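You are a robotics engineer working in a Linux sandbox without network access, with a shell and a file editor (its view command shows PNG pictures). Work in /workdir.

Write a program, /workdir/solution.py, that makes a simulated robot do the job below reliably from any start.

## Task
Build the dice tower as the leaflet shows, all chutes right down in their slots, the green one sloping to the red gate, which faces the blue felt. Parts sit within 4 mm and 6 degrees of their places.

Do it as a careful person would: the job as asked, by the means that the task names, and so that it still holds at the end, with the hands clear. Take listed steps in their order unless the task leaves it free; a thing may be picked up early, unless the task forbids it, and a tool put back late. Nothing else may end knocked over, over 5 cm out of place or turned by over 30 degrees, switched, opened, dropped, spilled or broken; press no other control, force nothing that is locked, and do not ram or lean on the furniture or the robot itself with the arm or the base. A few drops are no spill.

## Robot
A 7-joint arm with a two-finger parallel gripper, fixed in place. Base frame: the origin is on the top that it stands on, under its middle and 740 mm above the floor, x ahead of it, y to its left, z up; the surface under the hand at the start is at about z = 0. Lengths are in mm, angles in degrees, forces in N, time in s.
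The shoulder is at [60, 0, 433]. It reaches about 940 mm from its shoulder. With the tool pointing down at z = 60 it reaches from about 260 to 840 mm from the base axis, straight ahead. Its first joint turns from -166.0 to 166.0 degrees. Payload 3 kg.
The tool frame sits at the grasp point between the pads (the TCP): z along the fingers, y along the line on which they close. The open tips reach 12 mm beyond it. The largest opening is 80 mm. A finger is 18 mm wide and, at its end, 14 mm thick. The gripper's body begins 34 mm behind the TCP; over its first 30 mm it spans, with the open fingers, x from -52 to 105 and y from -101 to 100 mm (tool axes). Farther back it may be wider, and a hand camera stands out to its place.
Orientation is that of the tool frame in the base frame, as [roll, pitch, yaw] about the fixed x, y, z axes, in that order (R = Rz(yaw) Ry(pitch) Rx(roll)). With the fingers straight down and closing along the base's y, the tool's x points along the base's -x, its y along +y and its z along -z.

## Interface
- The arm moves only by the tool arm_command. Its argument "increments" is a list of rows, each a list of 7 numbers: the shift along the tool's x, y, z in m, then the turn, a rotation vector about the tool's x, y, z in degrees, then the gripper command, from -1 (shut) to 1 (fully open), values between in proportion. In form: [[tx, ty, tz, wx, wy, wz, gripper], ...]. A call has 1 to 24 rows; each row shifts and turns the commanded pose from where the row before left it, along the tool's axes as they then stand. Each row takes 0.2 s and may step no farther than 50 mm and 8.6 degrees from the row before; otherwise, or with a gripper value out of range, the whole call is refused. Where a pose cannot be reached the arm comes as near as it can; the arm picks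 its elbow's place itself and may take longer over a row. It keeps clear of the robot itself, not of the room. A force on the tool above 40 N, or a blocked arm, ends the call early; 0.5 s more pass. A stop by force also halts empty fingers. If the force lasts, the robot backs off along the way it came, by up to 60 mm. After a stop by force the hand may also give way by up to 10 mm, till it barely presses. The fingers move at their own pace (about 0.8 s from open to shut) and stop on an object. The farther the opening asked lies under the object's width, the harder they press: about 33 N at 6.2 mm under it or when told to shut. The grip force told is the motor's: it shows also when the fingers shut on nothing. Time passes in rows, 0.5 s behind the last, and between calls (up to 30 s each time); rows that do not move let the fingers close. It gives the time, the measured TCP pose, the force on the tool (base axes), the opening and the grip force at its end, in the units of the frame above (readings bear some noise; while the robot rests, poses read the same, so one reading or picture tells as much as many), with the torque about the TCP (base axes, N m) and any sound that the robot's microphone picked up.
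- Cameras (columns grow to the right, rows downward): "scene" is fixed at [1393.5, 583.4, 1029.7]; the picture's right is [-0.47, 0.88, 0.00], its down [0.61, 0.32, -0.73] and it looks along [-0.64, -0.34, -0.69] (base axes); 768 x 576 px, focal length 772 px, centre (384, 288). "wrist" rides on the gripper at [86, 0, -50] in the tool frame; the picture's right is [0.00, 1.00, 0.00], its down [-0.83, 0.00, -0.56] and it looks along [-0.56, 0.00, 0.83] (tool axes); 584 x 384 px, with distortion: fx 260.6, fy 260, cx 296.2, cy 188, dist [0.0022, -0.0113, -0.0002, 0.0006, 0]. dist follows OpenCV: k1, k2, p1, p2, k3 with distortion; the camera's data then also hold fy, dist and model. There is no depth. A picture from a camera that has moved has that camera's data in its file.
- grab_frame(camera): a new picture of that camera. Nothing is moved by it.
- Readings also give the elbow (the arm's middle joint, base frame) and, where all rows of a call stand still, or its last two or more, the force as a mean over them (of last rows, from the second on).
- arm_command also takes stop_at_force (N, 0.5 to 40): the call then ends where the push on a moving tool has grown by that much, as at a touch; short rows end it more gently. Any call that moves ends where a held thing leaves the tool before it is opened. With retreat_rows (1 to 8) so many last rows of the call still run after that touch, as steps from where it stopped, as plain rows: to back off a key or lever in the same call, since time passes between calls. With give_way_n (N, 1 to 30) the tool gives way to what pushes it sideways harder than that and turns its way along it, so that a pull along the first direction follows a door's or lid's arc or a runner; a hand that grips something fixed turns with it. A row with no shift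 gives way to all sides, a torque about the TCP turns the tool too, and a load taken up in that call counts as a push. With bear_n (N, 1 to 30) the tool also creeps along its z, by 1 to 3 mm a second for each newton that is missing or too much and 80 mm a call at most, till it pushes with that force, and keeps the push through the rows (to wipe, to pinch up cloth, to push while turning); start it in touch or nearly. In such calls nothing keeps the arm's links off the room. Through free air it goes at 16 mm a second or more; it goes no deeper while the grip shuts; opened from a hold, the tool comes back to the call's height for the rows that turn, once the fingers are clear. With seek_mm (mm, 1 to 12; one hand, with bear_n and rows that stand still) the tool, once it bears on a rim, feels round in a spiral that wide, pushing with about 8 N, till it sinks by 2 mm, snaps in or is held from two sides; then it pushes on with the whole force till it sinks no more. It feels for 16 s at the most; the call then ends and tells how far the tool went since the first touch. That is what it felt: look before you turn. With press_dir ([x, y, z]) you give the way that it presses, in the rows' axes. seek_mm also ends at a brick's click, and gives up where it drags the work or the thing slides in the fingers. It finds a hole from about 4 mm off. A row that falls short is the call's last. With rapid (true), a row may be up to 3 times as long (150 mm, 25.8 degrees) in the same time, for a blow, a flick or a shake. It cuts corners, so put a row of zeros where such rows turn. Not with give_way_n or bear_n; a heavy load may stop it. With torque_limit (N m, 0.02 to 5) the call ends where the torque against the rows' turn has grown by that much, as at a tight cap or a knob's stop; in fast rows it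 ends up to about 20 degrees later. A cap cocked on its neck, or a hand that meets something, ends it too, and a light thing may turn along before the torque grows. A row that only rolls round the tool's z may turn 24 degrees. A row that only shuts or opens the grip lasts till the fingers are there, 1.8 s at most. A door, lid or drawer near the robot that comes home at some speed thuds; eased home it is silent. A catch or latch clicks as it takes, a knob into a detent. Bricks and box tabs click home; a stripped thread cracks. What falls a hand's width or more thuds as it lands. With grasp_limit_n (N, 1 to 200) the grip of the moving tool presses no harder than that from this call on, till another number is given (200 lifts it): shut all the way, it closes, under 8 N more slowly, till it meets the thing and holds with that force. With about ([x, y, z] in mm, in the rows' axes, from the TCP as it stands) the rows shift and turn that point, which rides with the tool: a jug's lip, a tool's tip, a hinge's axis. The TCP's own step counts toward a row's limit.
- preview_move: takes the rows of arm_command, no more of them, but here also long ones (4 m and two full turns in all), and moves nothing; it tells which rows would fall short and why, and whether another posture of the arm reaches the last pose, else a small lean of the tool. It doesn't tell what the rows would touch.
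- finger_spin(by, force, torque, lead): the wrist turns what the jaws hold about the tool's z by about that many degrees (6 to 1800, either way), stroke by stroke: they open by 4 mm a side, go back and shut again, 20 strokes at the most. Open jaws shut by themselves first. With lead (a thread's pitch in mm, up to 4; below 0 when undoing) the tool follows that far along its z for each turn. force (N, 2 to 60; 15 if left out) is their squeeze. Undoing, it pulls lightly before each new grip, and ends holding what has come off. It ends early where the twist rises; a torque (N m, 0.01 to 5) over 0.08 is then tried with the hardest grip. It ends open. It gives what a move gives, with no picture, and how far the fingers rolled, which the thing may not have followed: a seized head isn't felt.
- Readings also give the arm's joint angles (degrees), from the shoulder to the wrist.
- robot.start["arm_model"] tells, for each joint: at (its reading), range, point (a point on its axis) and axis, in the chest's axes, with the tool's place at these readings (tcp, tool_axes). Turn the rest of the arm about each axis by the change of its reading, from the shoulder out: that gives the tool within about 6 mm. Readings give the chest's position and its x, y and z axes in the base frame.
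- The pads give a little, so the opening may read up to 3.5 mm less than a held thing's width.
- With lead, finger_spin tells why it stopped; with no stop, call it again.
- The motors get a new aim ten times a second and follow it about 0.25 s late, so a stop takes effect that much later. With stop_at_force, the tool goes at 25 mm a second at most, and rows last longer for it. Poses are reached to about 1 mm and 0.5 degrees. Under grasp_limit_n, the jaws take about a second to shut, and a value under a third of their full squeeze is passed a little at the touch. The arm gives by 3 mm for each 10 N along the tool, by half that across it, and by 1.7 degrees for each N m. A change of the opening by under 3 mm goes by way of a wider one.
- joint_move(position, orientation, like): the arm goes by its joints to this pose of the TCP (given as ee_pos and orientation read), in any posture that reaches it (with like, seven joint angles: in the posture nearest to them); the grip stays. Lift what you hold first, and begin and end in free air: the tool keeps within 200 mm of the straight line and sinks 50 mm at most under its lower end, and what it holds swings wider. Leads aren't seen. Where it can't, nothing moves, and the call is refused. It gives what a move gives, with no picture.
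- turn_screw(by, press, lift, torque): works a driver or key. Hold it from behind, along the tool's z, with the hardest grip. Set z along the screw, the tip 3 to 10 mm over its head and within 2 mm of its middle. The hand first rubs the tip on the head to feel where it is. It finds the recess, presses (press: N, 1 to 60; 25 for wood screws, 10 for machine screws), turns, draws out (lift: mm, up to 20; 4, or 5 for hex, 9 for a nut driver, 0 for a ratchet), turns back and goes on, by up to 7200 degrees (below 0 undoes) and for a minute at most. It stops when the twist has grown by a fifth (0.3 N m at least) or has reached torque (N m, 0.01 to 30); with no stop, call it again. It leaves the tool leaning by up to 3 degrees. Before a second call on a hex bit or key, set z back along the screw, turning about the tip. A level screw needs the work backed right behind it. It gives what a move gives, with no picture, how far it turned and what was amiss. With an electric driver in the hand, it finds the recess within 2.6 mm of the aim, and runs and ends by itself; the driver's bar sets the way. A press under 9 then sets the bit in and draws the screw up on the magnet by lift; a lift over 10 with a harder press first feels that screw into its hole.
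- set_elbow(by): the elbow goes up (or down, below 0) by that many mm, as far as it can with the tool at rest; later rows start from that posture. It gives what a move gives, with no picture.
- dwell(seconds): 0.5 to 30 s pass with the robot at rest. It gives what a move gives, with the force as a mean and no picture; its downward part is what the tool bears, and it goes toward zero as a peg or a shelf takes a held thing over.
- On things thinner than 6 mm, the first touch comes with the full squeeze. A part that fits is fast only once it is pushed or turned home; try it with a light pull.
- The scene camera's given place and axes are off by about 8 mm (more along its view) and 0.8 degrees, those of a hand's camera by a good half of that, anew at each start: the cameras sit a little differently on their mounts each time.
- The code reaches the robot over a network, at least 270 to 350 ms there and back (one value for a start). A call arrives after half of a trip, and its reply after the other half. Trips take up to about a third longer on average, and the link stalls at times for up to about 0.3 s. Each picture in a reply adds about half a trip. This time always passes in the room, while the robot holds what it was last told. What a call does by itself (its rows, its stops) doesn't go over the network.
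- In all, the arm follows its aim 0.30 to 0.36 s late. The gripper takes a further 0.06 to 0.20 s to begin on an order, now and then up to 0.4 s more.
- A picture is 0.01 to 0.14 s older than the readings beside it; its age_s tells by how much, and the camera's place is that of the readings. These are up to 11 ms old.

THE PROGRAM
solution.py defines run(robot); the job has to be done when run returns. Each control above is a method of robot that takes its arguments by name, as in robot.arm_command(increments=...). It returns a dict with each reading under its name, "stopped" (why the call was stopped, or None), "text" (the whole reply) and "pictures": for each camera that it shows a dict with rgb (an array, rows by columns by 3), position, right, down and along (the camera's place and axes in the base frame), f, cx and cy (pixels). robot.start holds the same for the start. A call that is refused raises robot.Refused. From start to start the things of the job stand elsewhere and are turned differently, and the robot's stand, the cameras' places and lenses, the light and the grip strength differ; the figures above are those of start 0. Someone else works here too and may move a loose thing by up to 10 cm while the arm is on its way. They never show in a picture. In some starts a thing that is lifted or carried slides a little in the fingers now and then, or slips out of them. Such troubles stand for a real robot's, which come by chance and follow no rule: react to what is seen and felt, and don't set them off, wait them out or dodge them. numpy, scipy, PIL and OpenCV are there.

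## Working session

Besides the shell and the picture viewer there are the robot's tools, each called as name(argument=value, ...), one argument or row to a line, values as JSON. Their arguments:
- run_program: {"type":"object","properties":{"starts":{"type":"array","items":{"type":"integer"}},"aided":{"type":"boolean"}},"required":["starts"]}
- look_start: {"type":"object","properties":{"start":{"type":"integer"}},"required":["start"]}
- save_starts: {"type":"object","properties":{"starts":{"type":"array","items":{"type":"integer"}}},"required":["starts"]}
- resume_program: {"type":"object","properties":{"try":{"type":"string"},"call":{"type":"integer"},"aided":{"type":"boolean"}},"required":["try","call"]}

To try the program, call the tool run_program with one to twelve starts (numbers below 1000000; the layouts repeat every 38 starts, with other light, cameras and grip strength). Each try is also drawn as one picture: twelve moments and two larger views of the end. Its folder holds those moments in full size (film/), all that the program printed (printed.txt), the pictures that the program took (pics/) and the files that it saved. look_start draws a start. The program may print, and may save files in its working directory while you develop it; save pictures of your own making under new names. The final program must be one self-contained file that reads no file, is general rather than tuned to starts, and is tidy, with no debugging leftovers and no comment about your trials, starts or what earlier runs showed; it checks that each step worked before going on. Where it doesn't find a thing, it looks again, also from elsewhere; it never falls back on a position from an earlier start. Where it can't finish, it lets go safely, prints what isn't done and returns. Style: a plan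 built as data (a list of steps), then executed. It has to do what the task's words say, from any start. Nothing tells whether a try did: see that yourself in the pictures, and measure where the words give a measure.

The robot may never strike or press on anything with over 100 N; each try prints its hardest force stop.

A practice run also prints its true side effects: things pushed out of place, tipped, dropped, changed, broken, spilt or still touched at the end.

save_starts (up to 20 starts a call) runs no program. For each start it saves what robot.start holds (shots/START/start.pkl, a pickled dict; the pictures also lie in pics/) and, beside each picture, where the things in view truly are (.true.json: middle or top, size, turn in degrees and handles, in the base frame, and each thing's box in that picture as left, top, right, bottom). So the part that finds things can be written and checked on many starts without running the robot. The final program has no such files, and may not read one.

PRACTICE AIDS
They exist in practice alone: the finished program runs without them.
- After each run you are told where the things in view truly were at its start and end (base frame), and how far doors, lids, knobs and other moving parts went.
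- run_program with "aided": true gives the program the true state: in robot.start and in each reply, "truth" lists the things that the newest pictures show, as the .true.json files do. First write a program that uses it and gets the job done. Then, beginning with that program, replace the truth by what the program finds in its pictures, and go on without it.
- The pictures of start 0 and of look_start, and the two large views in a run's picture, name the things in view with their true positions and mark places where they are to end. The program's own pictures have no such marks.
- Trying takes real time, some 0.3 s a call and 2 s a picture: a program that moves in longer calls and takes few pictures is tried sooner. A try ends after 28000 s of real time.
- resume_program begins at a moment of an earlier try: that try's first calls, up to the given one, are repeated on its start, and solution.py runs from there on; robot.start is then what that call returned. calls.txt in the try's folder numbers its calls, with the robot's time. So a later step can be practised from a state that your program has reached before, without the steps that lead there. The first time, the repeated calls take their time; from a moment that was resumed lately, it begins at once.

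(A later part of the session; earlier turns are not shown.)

```bash
cd /workdir; cat src/e_vision.py src/f_hand.py
```

```text
# --------------------------------------------------------------------------------- pictures

MOUNT = shift(86.1, 0, -50.2) @ ry(-34.2) @ rz(90)      # the wrist camera's nominal place on the tool


def ramp(value, low, high):
    return np.clip((value - low) / (high - low), 0, 1)


def log_colour(rgb):
    """Log brightness, and log red and blue against green."""
    logs = np.log(cv2.GaussianBlur(rgb, (0, 0), 0.7) + 6)
    return np.stack([logs.mean(2), logs[..., 0] - logs[..., 1], logs[..., 2] - logs[..., 1]], 2)


def table_colour(rgb):
    colour = log_colour(rgb).reshape(-1, 3)
    warm = colour[:, 1] - colour[:, 2]
    bright = colour[:, 0] > np.percentile(colour[:, 0], 30)
    return np.median(colour[bright & (warm > 0.28) & (warm < 0.7)], 0)


class Picture:
    """A picture with its camera. `tool` is the tool's pose, for pictures from the wrist."""

    def __init__(self, data, correction, q, opening, on_wrist, white=None):
        self.rgb = np.asarray(data["rgb"], np.float32)
        axes = Rotation.from_matrix(np.array([data["right"], data["down"], data["along"]]).T).as_matrix()
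        self.given = frame(axes, data["position"])
        self.correction, self.q, self.opening = correction, q, opening
        self.tool = self.given @ inv(MOUNT) if on_wrist else None
        self.focal = np.array([data["f"], data.get("fy", data["f"])])
        self.centre = np.array([data["cx"], data["cy"]]) - 0.5
        self.lens = data.get("dist", np.zeros(5))
        self.white = table_colour(self.rgb) if white is None else white
        self.free = self.unobstructed()
        self.maps = None

    @property
    def pose(self):
        return self.given @ self.correction

    def project(self, points):
        local = (points - self.pose[:3, 3]) @ self.pose[:3, :3]
        x, y = (np.clip(local[..., i] / np.maximum(local[..., 2], 1), -2, 2) for i in (0, 1))
        k1, k2, p1, p2, k3 = self.lens
        r2 = x * x + y * y
        scale = 1 + r2 * (k1 + r2 * (k2 + r2 * k3))
        bent = np.stack([x * scale + 2 * p1 * x * y + p2 * (r2 + 2 * x * x),
                         y * scale + p1 * (r2 + 2 * y * y) + 2 * p2 * x * y], -1)
        return np.where(local[..., 2:] > 1, bent * self.focal + self.centre, -99)

    def unobstructed(self):
        """1 where the picture shows the room, 0 on the robot and along the border."""
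        free = np.zeros(self.rgb.shape[:2], np.uint8)
        free[3:-3, 3:-3] = 1
        if self.tool is not None:
            for side, sections in itertools.product((-1, 1), (((10, -1, 15), (-11, -1, 15)),
                                                               ((-9, 4, 16), (-27, 10, 28), (-45, 10, 28)))):
                corners = [(x, side * (self.opening / 2 + y), z) for z, *ys in sections for y in ys for x in (-11, 11)]
                hull = cv2.convexHull(self.project(apply(self.tool, corners)).round().astype(np.int32))
                cv2.fillConvexPoly(free, hull, 0)
            return free
        upper, fore, wrist, tool, elbow = chain(np.array([self.q]))
        column = (np.eye(3)[None], SHOULDER[None] * [1, 1, 0])
        for link, balls in ((upper, UPPER_BALLS), (elbow, ELBOW_BALLS), (fore, FORE_BALLS), (wrist, WRIST_BALLS),
                            (tool, np.r_[HAND_BALLS, finger_balls(self.opening)]),
                            (column, np.array([[0, 0, z, 80.0] for z in range(150, 500, 70)]))):
            centres = place_balls(link, balls)[0]
            depths = np.maximum((centres - self.pose[:3, 3]) @ self.pose[:3, 2], 50)
            for at, radius in zip(self.project(centres), (balls[:, 3] + 18) * self.focal[0] / depths):
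                cv2.circle(free, tuple(int(v) for v in at), int(radius), 0, -1)
        return free

    def index(self, pixels):
        height, width = self.free.shape
        return (np.clip(pixels[..., 1] + 0.5, 0, height - 1).astype(int),
                np.clip(pixels[..., 0] + 0.5, 0, width - 1).astype(int))

    def colours(self):
        """How well each pixel fits each name in COLOURS, judged against the table's wood."""
        if self.maps is None:
            light, red, blue = np.moveaxis(log_colour(self.rgb) - self.white + [0, 0.16, -0.25], 2, 0)
            neutral = 1 - ramp(np.abs(red - blue), 0.2, 0.32)
            maps = {"blue": ramp(blue - red, 0.3, 0.5), "green": ramp(np.minimum(-red, 0.1 - blue), 0.1, 0.25),
                    "yellow": ramp(-blue, 0.45, 0.65) * ramp(red, -0.1, 0.05) * (1 - ramp(red, 0.4, 0.55)),
                    "red": ramp(red + 0.4 * blue, 0.3, 0.5)}
            neutral = neutral * (1 - maps["green"])
            maps["wood"] = ramp(red - blue, 0.16, 0.3) * (1 - maps["yellow"]) * (1 - maps["red"])
            maps["brown"] = maps["wood"] * ramp(red, 0.17, 0.24)
            maps["table"] = maps["wood"] - maps["brown"]
            around = cv2.blur(light, (25, 25))
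            maps["grey"] = neutral * (1 - ramp(light, -0.25, 0.05))
            maps["white"] = neutral * ramp(light, -0.35, 0.05)
            maps["stone"] = neutral * np.maximum(ramp(light, -0.3, 0), ramp(light - around, 0.05, 0.25))
            maps["dark"] = ramp(cv2.blur(light, (11, 11)) - light, 0.02, 0.2)
            maps["ground"] = np.maximum(maps["wood"], maps["grey"] * ramp(blue - red, 0.02, 0.08))
            self.maps = np.stack([maps[name] for name in COLOURS]).astype(np.float32)
        return self.maps


# ------------------------------------------------------------- finding things by their colours

COLOURS = ("blue", "green", "yellow", "red", "wood", "brown", "table", "grey", "white", "stone", "dark", "ground")


def grid(xs, ys, zs):
    return np.array(list(itertools.product(*(np.atleast_1d(v) for v in (xs, ys, zs)))), float)


def border(x, y, z, count=5):
    """Points round a rectangle of given half sizes."""
    share = np.linspace(-0.85, 0.85, count)
    return np.r_[grid(share * x, (-y, y), z), grid((-x, x), share * y, z)]


class Sign:
    """How a thing looks: groups of (colour, weight, points). A weight below 0 speaks against it there.

    The first point of the first group also serves to pick the places worth trying.
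    """

    def __init__(self, *groups, turns=360):
        self.turns = turns
        self.key = COLOURS.index(groups[0][0]), groups[0][2][0]
        self.points = np.concatenate([points for _, _, points in groups])
        self.colours = np.concatenate([[COLOURS.index(name)] * len(points) for name, _, points in groups])
        self.weights = np.concatenate([[weight / len(points)] * len(points) for _, weight, points in groups])

    def match(self, places, pictures):
        """For places (x, y, z, yaw): how well the pictures agree, 0 to 1; what none shows counts for little."""
        out = []
        for part in np.array_split(places, 1 + len(places) // 2000):
            points = np.einsum("nij,kj->nki", spin(2, part[:, 3]), self.points) + part[:, None, :3]
            total, seen = 0.0, 0.0
            for picture in pictures:
                at = picture.index(picture.project(points))
                value = picture.colours()[(self.colours, *at)]
                total = total + np.where(self.weights < 0, 1 - value, value) * picture.free[at]
                seen = seen + picture.free[at]
            agreement = np.where(seen > 0, total / np.maximum(seen, 1), np.where(self.weights < 0, 0.6, 0.3))
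            out.append(agreement @ np.abs(self.weights) / np.abs(self.weights).sum())
        return np.concatenate(out)

    def spot(self, pictures, around, radius, levels=(0.0,), step=10.0, allowed=None):
        """The pose within a radius of a place that fits the pictures best, and how well."""
        colour, key = self.key
        span = np.arange(-radius, radius + 1, step)
        cells = grid(around[0] + span, around[1] + span, levels[0] + key[2])
        strength = 0
        for picture in pictures:
            at = picture.index(picture.project(cells))
            strength = np.maximum(strength, cv2.dilate(picture.colours()[colour], np.ones((5, 5)))[at] * picture.free[at])
        cells = cells[strength > 0.5]
        cells = cells[::1 + len(cells) // 1500]
        yaws = np.arange(0, self.turns, 7.5)
        places = np.c_[np.repeat(cells, len(yaws), 0), np.tile(yaws, len(cells))]
        places[:, :3] -= spin(2, places[:, 3]) @ key
        if allowed is not None:
            places = places[allowed(places)]
        if not len(places):
            return None, 0.0
        rng = np.random.default_rng(0)
        for spread in (0.6, 0.35, 0.2, 0.1):
            best = places[np.argsort(-self.match(places, pictures))[:40]]
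            places = np.repeat(best, 25, 0) + rng.normal(0, spread, (len(best) * 25, 4)) * [step, step, 0, 7.5]
            places[:, 2] = rng.choice(levels, len(places))
            places = np.r_[best, places]
        quality = self.match(places, pictures)
        best = places[quality.argmax()]
        return shift(*best[:3]) @ rz(best[3]), quality.max()


def span(half, count):
    return np.linspace(-half, half, count)


def on_board(xs, heights):
    return apply(BOARD, grid(xs, 0, heights))


SIGNS = {
    "leaflet": Sign(("blue", 1, on_board((130, 102, 158), (68, 46, 90))),
                    ("white", 2, np.r_[on_board(span(200, 9), (6, 287)), on_board((-203, 203), span(130, 7) + 148)]),
                    ("white", 1, on_board(span(180, 6), span(110, 4) + 148)),
                    ("yellow", 0.3, on_board(55 + span(8, 2), 68 + span(10, 2))),
                    ("white", -2, np.r_[on_board(span(200, 7), 312), on_board((-224, 224), span(130, 6) + 148)]),
                    ("wood", 1, grid(span(200, 9), -108, 0))),
    "base": Sign(("blue", 3, grid((45, 1, 23, 67, 89), (0, -34, -17, 17, 34), 10)),
                 ("brown", 2, np.r_[border(42, 45, 28), grid(span(15, 2), span(15, 2), 28)] + TOWER[:3, 3] * X),
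                 ("wood", 1, np.r_[grid(45 + span(50, 6), (-48, 48), 28), grid(103, span(40, 4), 28)]),
                 ("dark", 1, np.r_[grid(span(15, 4), (-31, 31), 27), grid((-31, 31), span(20, 4), 27)] - 55 * X),
                 ("table", 1.5, border(116, 61, 14, 7))),
    "chute tray": Sign(("green", 1.5, grid((55, 27, 41, 69, 83), 75, (58, 48, 68))),
                       ("yellow", 2, grid(55 + span(30, 5), (5, -65), (30, 42))),
                       ("wood", 1, grid(55 + span(22, 3), (40, -30), 18)),
                       ("grey", 1.5, border(108, 113, 8)), ("wood", 1.5, border(136, 141, 4))),
    "wall tray": Sign(("red", 2, grid((-55, -81, -29), -65, (100, 80, 155, 175))),
                      ("blue", 1.5, grid(-55 + span(26, 4), 5, (100, 155, 165, 175))),
                      ("grey", 1.5, border(108, 113, 8)), ("wood", 1.5, border(136, 141, 4))),
    "crown": Sign(("stone", 3, np.r_[grid(33.5, 0, 27), border(33.5, 33.5, 27, 7), grid((-33, 33), (-33, 33), 29)]),
                  ("stone", -1.5, grid(span(13, 3), span(13, 3), 16)),
                  ("stone", -2, border(51, 51, 16)), ("ground", 1, border(58, 58, 8)), turns=90),
}


# ---------------------------------------------------------------- measuring things by their edges


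class Thing:
    """A solid in the room. While it is held, its pose is given in the tool's frame."""

    def __init__(self, name, shape, pose=None, held=False):
        self.name, self.shape, self.pose, self.held = name, shape, pose, held

    def seen_at(self, picture):
        if not self.held:
            return self.pose
        return (tool_pose(picture.q) if picture.tool is None else picture.tool) @ self.pose

    def box(self, margin=0.0):
        return self.pose @ shift(*self.shape.middle), self.shape.half + margin


Edges = namedtuple("Edges", "offsets strengths by_thing by_camera pixels normals")


def find_edges(picture, thing, others, pivot, reach):
    """Looks across a thing's visible edges for steps in colour, up to `reach` pixels to either side."""
    shape, pose, camera = thing.shape, thing.seen_at(picture), picture.pose
    eye = apply(inv(pose), camera[:3, 3])
    sight = unit(eye - shape.points)
    facing = np.stack([(sight * shape.first_normal).sum(1), (sight * shape.second_normal).sum(1)])
    points = apply(pose, shape.points)
    pixels = picture.project(points)
    tangents = picture.project(points + shape.tangents @ pose[:3, :3].T * 0.5) - pixels
    scale = picture.focal[0] / np.linalg.norm(eye - shape.points, axis=1)
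    sliver = (facing.min(0) > 0) & (facing.min(0) * 5 * scale < 2)
    keep = np.flatnonzero((facing.max(0) > 0) & ~sliver & (picture.free[picture.index(pixels)] > 0)
                          & (np.linalg.norm(tangents, axis=1) > 0.12 * scale))
    for other in [thing] + [o for o in others if o is not thing and o.pose is not None]:
        to_other = inv(other.seen_at(picture))
        keep = keep[~other.shape.hides(apply(to_other, camera[:3, 3]), apply(to_other, points[keep]))]
    if not len(keep):
        return None
    points, pixels, tangents = points[keep], pixels[keep], unit(tangents[keep])
    normals = np.c_[-tangents[:, 1], tangents[:, 0]]

    across = np.arange(-reach - 1, reach + 1.01, 0.5)
    at = (pixels[:, None, None] + across[:, None, None] * normals[:, None, None]
          + np.array([-1.2, 0, 1.2])[:, None] * tangents[:, None, None]).astype(np.float32)
    flat = at.reshape(len(keep), -1, 2)
    profile = cv2.remap(picture.rgb, flat[..., 0], flat[..., 1], cv2.INTER_CUBIC, borderMode=cv2.BORDER_REPLICATE)
    profile = profile.reshape(len(keep), len(across), 3, 3).mean(2)
    step = np.linalg.norm(profile[:, 2:] - profile[:, :-2], axis=2)
    before, here, after = step[:, :-2], step[:, 1:-1], step[:, 2:]
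    offsets = across[2:-2] + 0.25 * (before - after) / np.minimum(before - 2 * here + after, -1e-6)
    contrast = here / (profile[:, 2:-2].mean(2) + 40)
    strengths = contrast ** 2 / (contrast ** 2 + 0.07 ** 2) * ((here >= before) & (here > after))
    strengths *= picture.free[picture.index(at[:, 2:-2, 1])]
    order = np.argsort(-strengths, axis=1)[:, :int(2 + reach / 2)]
    offsets, strengths = np.take_along_axis(offsets, order, 1), np.take_along_axis(strengths, order, 1)

    local = apply(inv(camera), points)
    slope = np.c_[normals * picture.focal, -(normals * picture.focal * local[:, :2]).sum(1) / local[:, 2]] / local[:, 2:]
    own = slope @ camera[:3, :3].T @ pose[:3, :3]
    return Edges(np.where(strengths > 0, offsets, 99), strengths,
                 np.c_[own, np.radians(np.cross(shape.points[keep] - pivot, own))],
                 -np.c_[slope, np.radians(np.cross(local, slope))], pixels, normals)


def gather(pictures, thing, others, pivot, reach):
    found = [e for e in (find_edges(p, thing, others, pivot, reach) for p in pictures) if e is not None]
    return Edges(*map(np.concatenate, zip(*found))) if found else None


def agreement(edges, moves, width):
    """How well the steps found agree with edges moved by so many pixels (rows: proposals)."""
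    table = np.arange(-64, 64.01, 0.25)
    value = (edges.strengths[:, None] * np.exp(-0.5 * ((table[:, None] - edges.offsets[:, None]) / width) ** 2)).max(2)
    column = np.clip((moves + 64.125) * 4, 0, len(table) - 1).astype(int)
    return value[np.arange(len(value)), column].mean(1)


def search(edges, doubt):
    """The change of pose, within the doubt about it, that lays most edges on steps."""
    rng = np.random.default_rng(0)
    pick = rng.permutation(len(edges.offsets))[:500]
    edges = Edges(*(field[pick] for field in edges))
    tries = np.r_[np.zeros((1, 6)), rng.normal(0, 1.2, (5000, 6))]
    size = np.sqrt(np.mean((edges.by_thing * doubt) ** 2, 0)) + 1e-6
    for width in (2.2, 1.5, 1.0, 0.7, 0.6):
        value = agreement(edges, tries * doubt @ edges.by_thing.T, width) - 0.002 * (tries ** 2).sum(1)
        best = tries[np.argsort(-value)[:40]]
        tries = np.r_[best, np.repeat(best, 50, 0) + rng.normal(0, 1, (2000, 6)) * np.minimum(0.5, 0.5 * width / size)]
    return best[0] * doubt


def nearest_steps(edges, moves, width):
    """For each edge point: the miss to its likeliest step, and the weight that it deserves."""
    miss = edges.offsets - moves[:, None]
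    weight = edges.strengths / (1 + (miss / width) ** 2) ** 2
    best = weight.argmax(1)[:, None]
    return np.take_along_axis(miss, best, 1)[:, 0], np.take_along_axis(weight, best, 1)[:, 0]


Fit = namedtuple("Fit", "quality count moved spread")


def fit(pictures, thing, others, doubt, pivot=(0, 0, 0)):
    """Moves a thing to where its edges are seen; `doubt` is how far off it may be along and round its axes."""
    doubt, pivot = np.array(doubt, float) + 1e-4, np.array(pivot, float)
    start, total = thing.pose @ shift(*pivot), np.zeros(6)
    edges = gather(pictures, thing, others, pivot, 2)
    if edges is None:
        return Fit(0.0, 0, total, doubt)
    reach = np.percentile(np.linalg.norm(edges.by_thing * doubt, axis=1), 90) * 2.5
    for rounds in ((min(reach, 40), 6) if reach > 12 else (reach,) if reach > 1.5 else ()):
        edges = gather(pictures, thing, others, pivot, int(rounds + 2))
        if edges is not None:
            total += search(edges, doubt * min(1, rounds / reach))
            thing.pose = start @ twist(total) @ shift(*-pivot)
    for width in (1.2, 0.8):
        edges = gather(pictures, thing, others, pivot, 4)
        if edges is None:
            return Fit(0.0, 0, total, doubt)
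        change = np.zeros(6)
        for _ in range(8):
            miss, weight = nearest_steps(edges, edges.by_thing @ change, width)
            information = edges.by_thing.T * weight @ edges.by_thing + np.diag(doubt ** -2)
            change += np.linalg.solve(information, edges.by_thing.T @ (weight * miss) - (total + change) / doubt ** 2)
        total += change
        thing.pose = start @ twist(total) @ shift(*-pivot)
    quality = agreement(edges, (edges.by_thing @ change)[None], 0.8)[0]
    return Fit(quality, len(miss), total, np.sqrt(np.diag(np.linalg.inv(information))))


def calibrate(pictures, thing, correction):
    """Finds the camera's true place on its mount, together with a thing that stands on the table."""
    doubt = np.array([6, 6, 9, 0.6, 0.6, 0.6, 30, 30, 0.02, 0.005, 0.005, 10])
    rough = []
    for picture in pictures:
        single = Thing(thing.name, thing.shape, thing.pose)
        fit([picture], single, [], (7, 7, 7, 0.4, 0.4, 2))
        rough.append(inv(picture.pose) @ single.pose)

    def mismatch(x):
        place = thing.pose @ twist(x[6:])
        return np.r_[np.concatenate([untwist(inv(place) @ p.given @ twist(x[:6]) @ seen) * [1, 1, 1, 2, 2, 2]
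                                     for p, seen in zip(pictures, rough)]), 0.5 * x / doubt]

    x = least_squares(mismatch, np.zeros(12), loss="soft_l1").x
    correction[:] = twist(x[:6])
    thing.pose = thing.pose @ shift(x[6], x[7]) @ rz(x[11])
    for width in (2.0, 1.2, 0.8, 0.8):
        edges = gather(pictures, thing, [], np.zeros(3), 5)
        slopes = np.c_[edges.by_camera, edges.by_thing]
        known, change = np.r_[untwist(correction), np.zeros(6)], np.zeros(12)
        for _ in range(8):
            miss, weight = nearest_steps(edges, slopes @ change, width)
            change += np.linalg.solve(slopes.T * weight @ slopes + np.diag(doubt ** -2),
                                      slopes.T @ (weight * miss) - (known + change) / doubt ** 2)
        correction[:] = correction @ twist(change[:6])
        thing.pose = thing.pose @ shift(*change[6:8]) @ rz(change[11])
    return [fit([p], Thing(thing.name, thing.shape, thing.pose), [], np.zeros(6)).quality for p in pictures]


# --------------------------------------------------------------------------- robot controls


class Trouble(Exception):
    """A step did not work out."""


class Refusal(Trouble):
    """The robot would not carry out an order."""


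class Hand:
    """The robot's controls in terms of tool poses; keeps the commanded pose and the last readings."""

    def __init__(self, robot):
        self.robot = robot
        self.jaws = 1.0
        self.note(robot.start)
        self.aim = self.pose

    def note(self, reply):
        self.pose = frame(Rotation.from_euler("xyz", reply["orientation"], degrees=True).as_matrix(), reply["ee_pos"])
        self.q = np.array(reply["joint angles"], float)
        self.opening = reply["grip_width"]
        self.stopped = reply.get("stopped")
        if self.stopped:
            self.aim = self.pose
        return self.stopped

    def order(self, control, **arguments):
        try:
            return getattr(self.robot, control)(**arguments)
        except self.robot.Refused as refusal:
            raise Refusal(f"{control} was refused ({refusal})")

    def follow(self, poses, **options):
        for first in range(0, len(poses), 24):
            batch = [self.aim] + poses[first:first + 24]
            steps = [untwist(inv(a) @ b) for a, b in zip(batch, batch[1:])]
            rows = [[*(step[:3] / 1000).tolist(), *step[3:].tolist(), self.jaws] for step in steps]
            reply = self.order("arm_command", increments=rows, **options)
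            self.aim = batch[-1]
            if self.note(reply):
                if "row's line" in self.stopped:
                    self.aim = min(subdivide(batch, 0.2, 1)[::-1], key=lambda pose: gap(pose, self.pose)[0])
                break
        return self.stopped

    def move(self, *path, mm=20.0, degrees=6.0):
        """Follows straight lines through poses in free air, and comes to rest."""
        if self.follow(subdivide([self.aim, *path], mm, degrees) + [path[-1]]):
            raise Trouble(f"the arm was stopped ({self.stopped})")
        if gap(self.pose, self.aim)[0] > 6:
            self.aim = self.pose
            raise Trouble("the arm fell short")

    def feel(self, *path, force, mm=1.2):
        """Follows straight lines slowly till the tool touches something; tells whether it did."""
        stopped = self.follow(subdivide([self.aim, *path], mm, 1.5) + [path[-1]], stop_at_force=force)
        if stopped and "force" not in stopped:
            raise Trouble(f"the arm was stopped ({stopped})")
        return bool(stopped)

    def settle(self, within=0.5):
        """Takes out what the joints' friction leaves of the tool's error."""
        goal = self.aim
        for _ in range(2):
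            error = (goal - self.pose)[:3, 3]
            if np.linalg.norm(error) > within:
                self.move(shift(*0.8 * error) @ self.aim)

    def rest(self, seconds=0.5):
        self.note(self.order("dwell", seconds=seconds))

    def set_jaws(self, opening):
        self.jaws = float(np.clip(opening / 40 - 1, -1, 1))
        self.follow([self.aim] * 4)

    def hop(self, q):
        """Goes straight by the joints to a posture; a leg that the robot refuses is gone by rows instead."""
        for leg in short_legs(self.q, q):
            pose = tool_pose(leg)
            angles = Rotation.from_matrix(pose[:3, :3]).as_euler("xyz", degrees=True)
            try:
                reply = self.order("joint_move", position=pose[:3, 3].tolist(), orientation=angles.tolist(),
                                   like=leg.tolist())
            except Refusal:
                trace("NOTE hop by rows")
                self.move(*(tool_pose(self.q + (leg - self.q) * share) for share in np.linspace(0.1, 1, 10)))
                continue
            self.aim = pose
            if self.note(reply):
                raise Trouble(f"the arm was stopped ({self.stopped})")
```

```bash
cd /workdir; cat src/g_room.py
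```

```text
# ------------------------------------------------------------------- knowing the work place

SHAPES = {"base": BASE, "leaflet": LEAFLET, "chute tray": CHUTE_TRAY, "wall tray": WALL_TRAY, "crown": CROWN,
          "first side wall": SIDE_WALL, "second side wall": SIDE_WALL, "green chute": LONG_CHUTE,
          "first yellow chute": SHORT_CHUTE, "second yellow chute": SHORT_CHUTE,
          "red wall": RED_WALL, "blue wall": BLUE_WALL}
# The tray that a plate comes on, and its slot in that tray's rack.
RACKS = {"first side wall": ("chute tray", -55, -65), "second side wall": ("chute tray", -55, 5),
         "green chute": ("chute tray", 55, 75), "first yellow chute": ("chute tray", 55, 5),
         "second yellow chute": ("chute tray", 55, -65),
         "red wall": ("wall tray", -55, -65), "blue wall": ("wall tray", -55, 5)}
TRAYS = ("chute tray", "wall tray")
DOWN = ry(180)
RAISED = (-15, 0, 115, 0, 105, 0)          # joints 2 to 7 with the hand high and the elbow over the shoulder


def up(mm):
    return shift(0, 0, mm)


def viewpoint(target, azimuth, elevation, distance):
    """The tool pose from which the wrist camera looks at a point."""
    return shift(*target) @ rz(azimuth) @ ry(90 + elevation) @ rz(90) @ up(-distance) @ inv(MOUNT)


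def outward(point, *turns):
    """Compass directions, counted from the one that leads from the shoulder to a point."""
    return [heading(point - SHOULDER) + turn for turn in turns]


def covering_balls(shape, pose):
    radius = max(10.0, shape.half.min())
    axes = [middle + span(max(half - radius / 2, 0), int(np.ceil(half / radius)))
            if half > radius else middle for middle, half in zip(shape.middle, shape.half)]
    centres = apply(pose, grid(*axes))
    return np.c_[centres, np.full(len(centres), radius)]


class Room:
    """Keeps track of where the things are, looks at them, and moves the arm between them."""

    def __init__(self, robot):
        self.hand = Hand(robot)
        self.things = {name: Thing(name, shape) for name, shape in SHAPES.items()}
        self.correction = {"wrist": np.eye(4), "scene": np.eye(4)}
        self.white = {}
        self.margin = 25.0
        self.limits = []
        self.racked = set(RACKS)
        self.built = []

    # ---- what is where

    @property
    def tower(self):
        return self.things["base"].pose @ TOWER

    def known(self, without=()):
        return [thing for thing in self.things.values() if thing.pose is not None and thing.name not in without]

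    def table_frame(self):
        """From the kit's row on the table: x leads from tray to tray, y toward the leaflet (a mirrored frame will do)."""
        first, second, leaflet = (self.things[name].pose[:3, 3] for name in (*TRAYS, "leaflet"))
        along = unit(second - first)
        back = unit(leaflet - first - along * ((leaflet - first) @ along))
        return frame(np.array([along, back, Z]).T, first)

    def fence(self):
        """Boxes behind the leaflet and past both trays: the arm stays over the table, for walls may stand there."""
        table = self.table_frame()
        leaflet, tray = (apply(inv(table), self.things[name].pose[:3, 3]) for name in ("leaflet", TRAYS[1]))
        return [(table @ shift(x, y), np.full(3, 2000.0))
                for x, y in ((0, leaflet[1] + 2230), (-2400, 0), (tray[0] + 2400, 0))]

    def boxes(self, without=()):
        out = list(self.limits)
        for thing in self.known(without):
            if thing.shape is LEAFLET:
                out.append((thing.pose @ BOARD @ shift(0, 60, 148), np.array([210, 60, 150]) + self.margin + 3))
            elif thing.name in TRAYS:
                out.append((thing.pose @ up(6), np.array([125, 130, 6]) + self.margin))
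                out.append((thing.pose @ shift(-55, -30, 13), np.array([37, 48, 13]) + self.margin))
            elif not thing.held:
                out.append(thing.box(self.margin))
        return out

    def in_hand(self):
        return next((thing for thing in self.known() if thing.held), None)

    def load(self):
        part = self.in_hand()
        return np.r_[finger_balls(self.hand.opening), covering_balls(part.shape, part.pose) if part else NO_LOAD]

    def set_pose(self, name, pose):
        """Notes a thing's new place, and that of all that stands in it."""
        thing = self.things[name]
        for part, (tray, x, y) in RACKS.items():
            if tray == name and part in self.racked:
                self.things[part].pose = pose @ shift(x, y, TRAY_FLOOR)
        if name == "base":
            for part in self.built:
                self.things[part].pose = pose @ inv(thing.pose) @ self.things[part].pose
        thing.pose = pose

    def ground(self, point):
        """The height of the table, or of the floor of a tray, under a point."""
        on_tray = any((np.abs(apply(inv(self.things[tray].pose), point)[:2]) < (120, 125)).all() for tray in TRAYS)
        return TRAY_FLOOR if on_tray else 0.0

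    # ---- moving and looking

    def go(self, q):
        for margin in (30.0, 15.0):
            way = route(self.hand.q, q, self.boxes(), self.load(), margin)
            if way:
                for posture in way:
                    self.hand.hop(posture)
                self.hand.rest()
                return
        raise Trouble("no free way for the arm")

    def picture(self, camera="wrist", data=None):
        data = data or self.hand.order("grab_frame", camera=camera)["pictures"][camera]
        return Picture(data, self.correction[camera], self.hand.q, self.hand.opening, camera == "wrist",
                       self.white.get(camera))

    def look(self, target, azimuths, elevations, distances, thing=None):
        """Takes a wrist picture of a point from the handiest of the given views; earlier ones are preferred."""
        boxes, load, best, posture = self.boxes(), self.load(), -np.inf, None
        views = [(0.01 * i + 0.06 * j + 0.12 * k, viewpoint(target, azimuth, elevation, distance))
                 for (i, azimuth), (j, elevation), (k, distance)
                 in itertools.product(enumerate(azimuths), enumerate(elevations), enumerate(distances))]
        for cost, pose in sorted(views, key=lambda view: view[0]):
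            if worth(1.0) - cost < best:
                break
            cost += max(0, 1 - room_at([pose], boxes, load) / 22)
            value, _, q = best_posture([[pose]], boxes, self.hand.q, load, step=7.0)
            if thing is not None and value - cost > best:
                cost += 1.5 * self.hidden_share(thing, (pose @ MOUNT)[:3, 3])
            if value - cost > best:
                best, posture = value - cost, q
        if posture is None:
            raise Trouble("no place to look from")
        self.go(posture)
        return self.picture()

    def hidden_share(self, thing, eye):
        points = apply(thing.pose, thing.shape.points[::7])
        hidden = np.zeros(len(points), bool)
        for other in self.known([thing.name]):
            if not other.held:
                hidden |= other.shape.hides(apply(inv(other.pose), eye), apply(inv(other.pose), points))
        return hidden.mean()

    def measure(self, name, pictures, doubt, enough, pivot=(0, 0, 0)):
        """Refines a thing's place by its edges, if they are found well enough; tells whether they were."""
        thing = self.things[name]
        found = Thing(name, thing.shape, thing.pose, thing.held)
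        result = fit(pictures, found, self.known([name]), doubt, pivot)
        if result.quality >= enough:
            self.set_pose(name, found.pose)
        return result.quality >= enough

    def confirm_base(self, picture):
        """Tells whether a picture shows the base near its place; a small change counts only in part."""
        before = self.things["base"].pose
        if not self.measure("base", [picture], (1.5, 1.5, 0, 0, 0, 0.7), 0.45, TOWER[:3, 3]):
            return False
        distance, angle = gap(before @ TOWER, self.tower)
        if distance < 3 and angle < 1.5:
            self.set_pose("base", before)
            self.measure("base", [picture], (0.15, 0.15, 0, 0, 0, 0.12), 0.0, TOWER[:3, 3])
        return True

    # ---- finding the kit

    def mask_leaflet(self, pictures):
        """Keeps the leaflet's drawings from being taken for the parts that they show."""
        pose = self.things["leaflet"].pose
        for picture in pictures if pose is not None else ():
            corners = apply(pose, on_board(span(210, 9), span(148, 7) + 148))
            ahead = (corners - picture.pose[:3, 3]) @ picture.pose[:3, 2] > 30
            if ahead.sum() > 2:
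                cv2.fillConvexPoly(picture.free, cv2.convexHull(picture.project(corners[ahead]).astype(np.int32)), 0)

    def survey(self):
        """Finds the large things in the scene camera's pictures, with the arm raised out of their way."""
        hand, start = self.hand, self.hand.robot.start["pictures"]["scene"]
        pictures = [self.picture("scene", start)]
        self.white["scene"] = pictures[0].white
        eye, along = pictures[0].pose[:3, 3], pictures[0].pose[:3, 2]
        middle = eye - along * eye[2] / along[2]
        area = middle + grid(span(480, 17), span(480, 17), (0, 160))

        def in_view(q):
            view = Picture(start, np.eye(4), q, 80, False, self.white["scene"])
            return view.free[view.index(view.project(area))].mean()

        hand.move(up(max(0, 440 - hand.aim[2, 3])) @ hand.aim)
        wanted = ["leaflet", "base", *TRAYS]
        raised = sorted((np.r_[azimuth, RAISED] for azimuth in outward(middle, 0, 30, -30)), key=in_view, reverse=True)
        for q, enough in zip(raised, (0.75, 0.7, 0.58)):
            hand.hop(q)
            hand.rest()
            pictures.append(self.picture("scene"))
            for name in list(wanted):
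                pose, quality = SIGNS[name].spot(pictures, middle, 700)
                trace("spot", name, quality)
                if quality > enough:
                    self.set_pose(name, pose)
                    wanted.remove(name)
                self.mask_leaflet(pictures)
            if not wanted:
                self.limits = self.fence()
                return
        raise Trouble("cannot find the " + " and the ".join(wanted))

    def overview(self, point, turns=(0, 45, -45, 90, -90)):
        picture = self.look(point, outward(point, *turns), (75, 62, 50), (400, 470, 340))
        self.white.setdefault("wrist", picture.white)
        return picture

    def locate(self, name):
        """Finds a thing near its last known place from above, and measures it roughly."""
        thing = self.things[name]
        centre = apply(thing.pose, thing.shape.middle)
        pictures = []
        for turns in ((0, 45, -45, 90, -90), (70, 110, 140), (-70, -110, -140)):
            pictures.append(self.overview(centre, turns))
            if name != "leaflet":
                self.mask_leaflet(pictures[-1:])
            pose, quality = SIGNS[name].spot(pictures, centre, 200, step=7.0)
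            trace("spot", name, quality)
            if quality > 0.55:
                found = Thing(name, thing.shape, pose)
                if fit(pictures, found, [], (5, 5, 0, 0, 0, 2.5)).quality > 0.45 or quality > 0.72:
                    self.set_pose(name, found.pose)
                    return pictures
        raise Trouble(f"cannot find the {name}")

    def spot_crown(self, picture, around, radius):
        self.mask_leaflet([picture])
        pose, quality = SIGNS["crown"].spot([picture], around, radius, (TRAY_FLOOR, 0), step=7.0)
        trace("spot crown", quality)
        if quality < 0.8:
            return False
        pose, _ = SIGNS["crown"].spot([picture], pose[:3, 3], 50, (self.ground(pose[:3, 3]),), step=4.0)
        self.things["crown"].pose = pose
        return self.measure("crown", [picture], (3, 3, 0, 0, 0, 3), 0.3)

    def calibrate_camera(self):
        """Measures the wrist camera's mount on the base, then finds all things again with that camera."""
        base = self.things["base"]
        self.correction["wrist"][:] = np.eye(4)
        overviews = self.locate("base")
        target = apply(base.pose, (-25, 0, 28))
        pictures = [self.look(target, outward(target, *turns), elevations, (165, 200, 240))
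                    for turns, elevations in (((0, 20, -20), (85, 75)), ((80, 100, 60), (60, 70)),
                                              ((-80, -100, -60), (60, 70)), ((0, 25, -25), (42, 50)))]
        quality = calibrate(pictures, base, self.correction["wrist"])
        trace("calibrate", quality, untwist(self.correction["wrist"]))
        if min(quality) < 0.35:
            raise Trouble("the pictures of the base do not agree")
        self.locate("leaflet")
        overviews = self.locate("wall tray") + overviews + self.locate("chute tray")
        any(self.spot_crown(picture, self.things["wall tray"].pose[:3, 3], 420) for picture in overviews)
        self.margin, self.limits = 2.0, self.fence()
```

```bash
cd /workdir; sed -n 1,300p src/h_build.py
```

```text
# ---------------------------------------------------------------------------------- building

# How a part goes into the tower. It always goes in along its own -z.
#   seats:    its place in the tower's frame; more than one where it may be turned round
#   grips:    tool poses in the part's frame, each with a cost
#   approach: offsets from the seat, in the tower's frame, that lead up to it
#   mouth:    the least height over the seat at which it can catch
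#   ledge:    an offset, in the tower's frame, at which it stands beside its slot at that height; or None
#   let_go:   how far short of the seat the fingers have to let go of it
#   play:     sideways offsets to try in turn where it catches: well outside the mouth, and at it
#   force:    the push that counts as catching
#   guides:   parts of the tower that it has to pass through or over
Fitting = namedtuple("Fitting", "part seats grips approach mouth ledge let_go play force guides")

SIDE_WALLS = ("first side wall", "second side wall")
END_WALLS = ("red wall", "blue wall")


def search_pattern(pitch, doubt, reach):
    """Offsets on a grid within an ellipse, the likeliest first."""
    offsets = grid(np.arange(-12, 13) * pitch, np.arange(-12, 13) * pitch, 0)
    offsets = offsets[np.linalg.norm(offsets[:, :2] / reach, axis=1) <= 1]
    return offsets[np.argsort(np.log1p((offsets[:, :2] / doubt) ** 2).sum(1), kind="stable")[1:]]


def fingertip(turn):
    """The lowest point of the shut fingers, from the TCP, for a tool that is turned like this."""
    lean = turn[2, 0]
    return turn[:3, :3] @ (-9 * np.sign(lean) * (abs(lean) > 0.1), 0, 12)


def edge_grips(part, depth, steepest):
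    """Grips on a plate's top edge, upright or tilted in its plane, with the fingertips so far down as the palm allows."""
    shape, grips = SHAPES[part], []
    for tilt, turn in itertools.product(sorted(range(-steepest, steepest + 1, 10), key=abs), (0, 180)):
        pose = rz(turn) @ ry(tilt) @ DOWN
        sunk = min(depth + fingertip(pose)[2], (28 - shape.half[0] * abs(pose[2, 0])) / abs(pose[2, 2]))
        grips.append((up(shape.middle[2] * 2 - sunk) @ pose, abs(tilt) / 100))
    return grips


def wall_fitting(part, side, let_go=0.0):
    """A wall on the side of the tower that faces so many degrees from the felt; end walls come in from the side."""
    out, is_end = rz(side)[:3, 0], part in END_WALLS
    seats = [shift(*out * WALL_OFFSET) @ rz(turn) for turn in ((90, -90) if is_end else (0,))]
    grips = edge_grips(part, 7 + let_go if let_go else 36, 30 if is_end else 40)
    approach = [out * 25 * is_end + Z * (TAB + 30), Z * (TAB + 22), Z * (TAB + 5)]
    play = search_pattern(1.2, (2.4, 0.9), (14.5, 2.7))
    return Fitting(part, seats, grips, approach, TAB + 0.3, out * 8, let_go, (play, play), 7, ())


def chute_fitting(part, slot, nose):
    depth = (28 - SLOTS[slot][2] * SLOTS[slot][0]) * np.sqrt(2) + SLOT_WIDTH / 2
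    seats = [up(1.3) @ slot_frame(slot) @ rz(turn) @ up(-nose) for turn in (0, 180)]
    grips = edge_grips(part, 25, 20 if slot == "top" else 0)
    approach = [seats[0][:3, 2] * (nose + depth + out) for out in (50, 22, 6)]
    play = search_pattern(1.0, (4, 0.7), (9, 1.3)), search_pattern(1.0, (0.5, 2), (1.3, 3.2))
    return Fitting(part, seats, grips, approach, depth - 10, None, 0.0, play, 4, SIDE_WALLS)


def crown_fitting():
    seats = [up(WALL_HEIGHT - SKIRT) @ rz(turn) for turn in (0, 90, 180, 270)]
    grips = [(up(height) @ rz(side) @ shift(0, 33.2) @ rz(turn) @ ry(tilt) @ DOWN, abs(tilt) / 150 + (height > 20) / 10)
             for height, tilts in ((19.5, (0, 15, -15, 30, -30)), (25.5, (15, -15, 30, -30, 42, -42)))
             for tilt in tilts for side in (0, 90, 180, 270) for turn in (0, 180)]
    approach = [Z * (SKIRT + height) for height in (35, 20, 6)]
    play = search_pattern(2.0, (9, 9), (5, 5))
    return Fitting("crown", seats, grips, approach, SKIRT - 1, None, 0.0, (play, play), 5, SIDE_WALLS + END_WALLS)


RIM_GRIPS = [(shift(x, y, 26) @ rz(yaw + turn) @ DOWN, x / 600)
             for x, y, yaw in ((15, 47, 0), (15, -47, 0), (60, 47, 0), (60, -47, 0), (102, 0, 90)) for turn in (0, 180)]
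# Moves of the base with their costs; those that leave it within 45 mm and 27 degrees of its place come first.
BASE_MOVES = sorted(((np.hypot(x, y) / 500 + abs(turn) / 300 + 0.15 * (np.hypot(x, y) > 45 or abs(turn) > 27),
                      shift(x, y) @ rz(turn))
                     for x, y, turn in grid(span(60, 7), span(60, 7), (0, 13, -13, 26, -26, 40, -40, 55, -55, 70, -70))),
                    key=lambda option: option[0])


class Builder(Room):
    """Puts the parts into the tower."""

    def __init__(self, robot):
        super().__init__(robot)
        self.way_out = []
        self.taken_from = None

    def leave(self):
        """Backs out of a narrow place the way that the hand came."""
        way, self.way_out = self.way_out, []
        if way:
            self.hand.move(*way, mm=8)

    def paths(self, fitting, grip, tower=None):
        """For each seat, the tool's path from free air to where it lets go."""
        tower = self.tower if tower is None else tower
        return [[tower @ shift(*offset) @ seat @ grip for offset in fitting.approach]
                + [tower @ seat @ up(fitting.let_go) @ grip] for seat in fitting.seats]

    # ---- making room

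    def reach_of(self, fittings, base):
        """How easily the arm gets to the hardest of some parts' places, with the base at a pose."""
        boxes, least = self.boxes(["base", *self.built, *(fitting.part for fitting in fittings)]), 1.0
        for fitting in fittings:
            best = 0.0
            for path in self.paths(fitting, fitting.grips[0][0], base @ TOWER):
                if best < least:
                    best = usable_postures([path[0], path[-1]], boxes, finger_balls(14), 8.0)[1].max(initial=best)
            least = min(least, best)
        return least

    def base_fits(self, target):
        """Whether the base can slide to a pose without touching anything or nearing the table's front edge."""
        base, table = self.things["base"].pose, inv(self.table_frame())
        rim = np.array([apply(between(base, target, share), border(105, 50, 8, 9).tolist() + grid(
            (-105, 105), (-50, 50), 8).tolist()) for share in np.linspace(0, 1, 7)])
        room = box_clearance(rim, 0.0, self.boxes(["base", *self.built]) + STAND)
        return room.min() >= min(room[0], 12) and (table @ target)[1, 3] >= min((table @ base)[1, 3] - 5, -40)

    def base_grip(self, target):
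        """A grip on the rim of the base's felt tray that can slide it to a pose: the tool's path and first posture."""
        base, best, choice = self.things["base"].pose, -np.inf, None
        for grip, cost in RIM_GRIPS:
            slide = [between(base, target, share) @ grip for share in np.linspace(0, 1, 4)]
            path = [up(50) @ slide[0], *slide, up(50) @ slide[-1]]
            value, _, q = best_posture([path], self.boxes(["base", *self.built]), self.hand.q, finger_balls(24), 8.0)
            if value - cost > best and rate(q[None], path[:2], self.boxes(["base"]), finger_balls(24))[0] > 0:
                best, choice = value - cost, (grip, q)
        return choice

    def slide_base(self, target, grip, q):
        """Takes the base by its rim and slides it on the table."""
        hand, base = self.hand, self.things["base"]
        self.go(q)
        hand.set_jaws(24)
        if not self.confirm_base(self.picture()):
            self.locate("base")
            raise Trouble("the base has moved")
        self.way_out = [up(50) @ base.pose @ grip]
        hand.move(up(25) @ base.pose @ grip, mm=10)
        if hand.feel(base.pose @ grip, force=8, mm=3):
            raise Trouble("the fingers met something at the base")
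        hand.set_jaws(0)
        trace("closed on rim", hand.opening)
        if abs(hand.opening - 5.5) < 2.5:
            hand.feel(*(between(base.pose, target, share) @ grip for share in np.linspace(0, 1, 6)[1:]), force=20, mm=3)
            self.set_pose("base", level(hand.aim @ inv(grip)))
        hand.set_jaws(24)
        self.way_out = [up(50) @ hand.aim]
        self.leave()
        if not self.measure("base", [self.picture()], (3, 3, 0, 0, 0, 2), 0.5):
            self.locate("base")

    def make_room(self, fittings):
        """Turns and shifts the base, as little as will do, if the arm cannot get at the places of these parts."""
        for _ in range(3):
            base = self.things["base"].pose
            now = self.reach_of(fittings, base)
            trace("reach", now)
            if now > 0.4:
                return
            best, choice = now + 0.1, None
            for cost, move in BASE_MOVES:
                if 0.7 - cost < best:
                    break
                if self.base_fits(base @ move):
                    ease = self.reach_of(fittings, base @ move)
                    grip = self.base_grip(base @ move) if min(ease, 0.7) - cost > best else None
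                    if grip:
                        best, choice = min(ease, 0.7) - cost, (base @ move, *grip)
            if choice is None:
                break
            trace("slide base", untwist(inv(base) @ choice[0]), best)
            self.slide_base(*choice)
        if self.reach_of(fittings, self.things["base"].pose) <= 0:
            raise Trouble("the arm cannot get at the tower")

    # ---- picking

    def view_plate(self, part):
        """Measures a plate in its rack, and which way round it stands; returns the picture if it is there."""
        height = part.shape.middle[2] * 2
        yaw = heading(part.pose[:3, 0])
        picture = self.look(apply(part.pose, (0, 0, height * 0.62)),
                            [yaw + turn for turn in (55, 125, -55, -125, 80, -100, 100, -80)],
                            (42, 52), (190, 230) if height > 100 else (140, 180), part)
        trials = [Thing(part.name, part.shape, part.pose @ rz(turn)) for turn in (0, 180)[:1 + (part.shape is SIDE_WALL)]]
        quality = [fit([picture], trial, self.known([part.name]), (4, 3, 0.1, 0.2, 0.1, 1.2)).quality for trial in trials]
        if max(quality) > 0.45:
            part.pose = trials[np.argmax(quality)].pose
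            return picture
        return None

    def view_crown(self, crown):
        centre = apply(crown.pose, crown.shape.middle)
        picture = self.look(centre, outward(centre, 0, 40, -40, 80, -80, 120, -120, 180), (70, 58), (160, 200), crown)
        return picture if self.measure("crown", [picture], (2.5, 2.5, 0.3, 0, 0, 2), 0.45) else None

    def find(self, part):
        """Returns a close picture of a part where it waits; looks further round if it has been moved."""
        if part.name in RACKS and part.pose is None:
            picture = None
        elif part.name in RACKS:
            picture = self.view_plate(part)
            if picture is None:
                self.locate(RACKS[part.name][0])
                picture = self.view_plate(part)
        else:
            picture = self.view_crown(part) if part.pose is not None else None
            for name in ("crown", "wall tray", "base", "chute tray"):
                pose = self.things[name].pose
                if picture is None and pose is not None and self.spot_crown(self.overview(pose[:3, 3]), pose[:3, 3], 300):
                    picture = self.view_crown(part)
        if picture is None:
            raise Trouble(f"cannot find the {part.name}")
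        return picture

    def choose_grip(self, part, fitting):
        """The grip, and the posture above it, that suit both picking and placing and keep the carry short."""
        pick_boxes, place_boxes = self.boxes([part.name]), self.boxes([part.name, *self.built])
        best, choice, (tips, shanks) = -np.inf, None, np.split(finger_balls(34), [2])
        for grip, cost in fitting.grips:
            at = part.pose @ grip
            if worth(1.0) - cost < best or box_clearance(apply(at, tips[:, :3])[None], 7, pick_boxes) < 0:
                continue
            picks, pick_ease, pick_strain = usable_postures([up(45) @ at, at], pick_boxes, shanks)
            for path in self.paths(fitting, grip) if len(picks) and worth(pick_ease.max()) - cost > best else ():
                places, place_ease, place_strain = usable_postures(path, place_boxes, finger_balls(14), step=6.0)
                if not len(places):
                    continue
                value = (worth(np.minimum(pick_ease[:, None], place_ease)) - cost - (pick_strain[:, None] + place_strain) / 2
                         - np.linalg.norm(picks[:, None] - places, axis=2) / 900
                         - np.linalg.norm(picks - self.hand.q, axis=1)[:, None] / 4000).max(1)
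                if value.max() > best:
                    best, choice = value.max(), (grip, picks[value.argmax()])
        if choice is None:
            self.make_room([fitting])
            raise Trouble(f"no grip on the {part.name} is within reach")
        trace("grip", part.name, untwist(choice[0] @ DOWN), best, choice[1])
        return choice

    def pick(self, part, fitting):
        hand = self.hand
        pictures = [self.find(part)]
        grip, q = self.choose_grip(part, fitting)
        self.go(q)
        hand.set_jaws(34)
        pictures.append(self.picture())
        doubt = (0.7, 0.7, 0.1, 0.2, 0.1, 0.5)
        if not (self.measure(part.name, pictures[1:], doubt, 0.4) and self.measure(part.name, pictures, doubt, 0.4)):
            raise Trouble(f"the {part.name} has moved")
        at = part.pose @ grip
        self.way_out = [up(45) @ at]
        hand.move(up(26) @ at, mm=10)
        if hand.feel(at, force=8, mm=3):
            raise Trouble(f"the fingers met something at the {part.name}")
        hand.settle()
        hand.set_jaws(0)
        thickness = 11 if part.shape is CROWN else 5
        trace("closed", hand.opening)
        if abs(hand.opening - thickness) > 2.5:
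            hand.set_jaws(34)
            raise Trouble(f"the fingers missed the {part.name}")
        slip = untwist(inv(self.picture().tool) @ part.pose @ grip)
        trace("in hand", slip)
        self.taken_from = part.pose
        part.pose, part.held = twist(slip * [1, 0, 1, 0, 1, 0]) @ inv(grip), True
        self.racked.discard(part.name)
        if hand.feel(up(22) @ hand.aim, force=15, mm=4):
            raise Trouble(f"the {part.name} is stuck")
        self.leave()
        self.check_hold(part, self.picture())

    def check_hold(self, part, picture):
        """Makes sure that a part is still held, and measures how far the crown has slid in the fingers."""
        if self.hand.opening < 2:
            raise Trouble(f"the {part.name} has slipped out")
        if part.shape is CROWN:
            lower = Thing(part.name, CROWN, part.pose @ up(-9), True)
            if fit([picture], lower, [], (0.3, 0.3, 7, 0.15, 0.15, 0.15)).quality > 0.4:
                part.pose = lower.pose
            self.measure(part.name, [picture], (2, 0.4, 2, 0.5, 3, 0.5), 0.4, inv(part.pose)[:3, 3])

    # ---- placing

    def aim_at(self, part, fitting, seat, picture):
        """Where a picture from the hand shows the seat to be, or None if the tower has moved."""
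        self.check_hold(part, picture)
        seen = self.confirm_base(picture)
        place = self.tower @ seat
        offsets = []
        for name in fitting.guides:
            wall = self.things[name]
            seen |= self.measure(name, [picture], (0.4, 0.4, 0.1, 0.8, 0.2, 0.5), 0.55, (0, 0, TAB))
            offsets.append(apply(wall.pose, Z * (seat @ shift(*part.shape.middle))[2, 3]))
            trace("wall", name, untwist(inv(self.tower) @ wall.pose)[[0, 1, 5]], apply(inv(self.tower), offsets[-1]))
        if not seen:
            return None
        if offsets:
```

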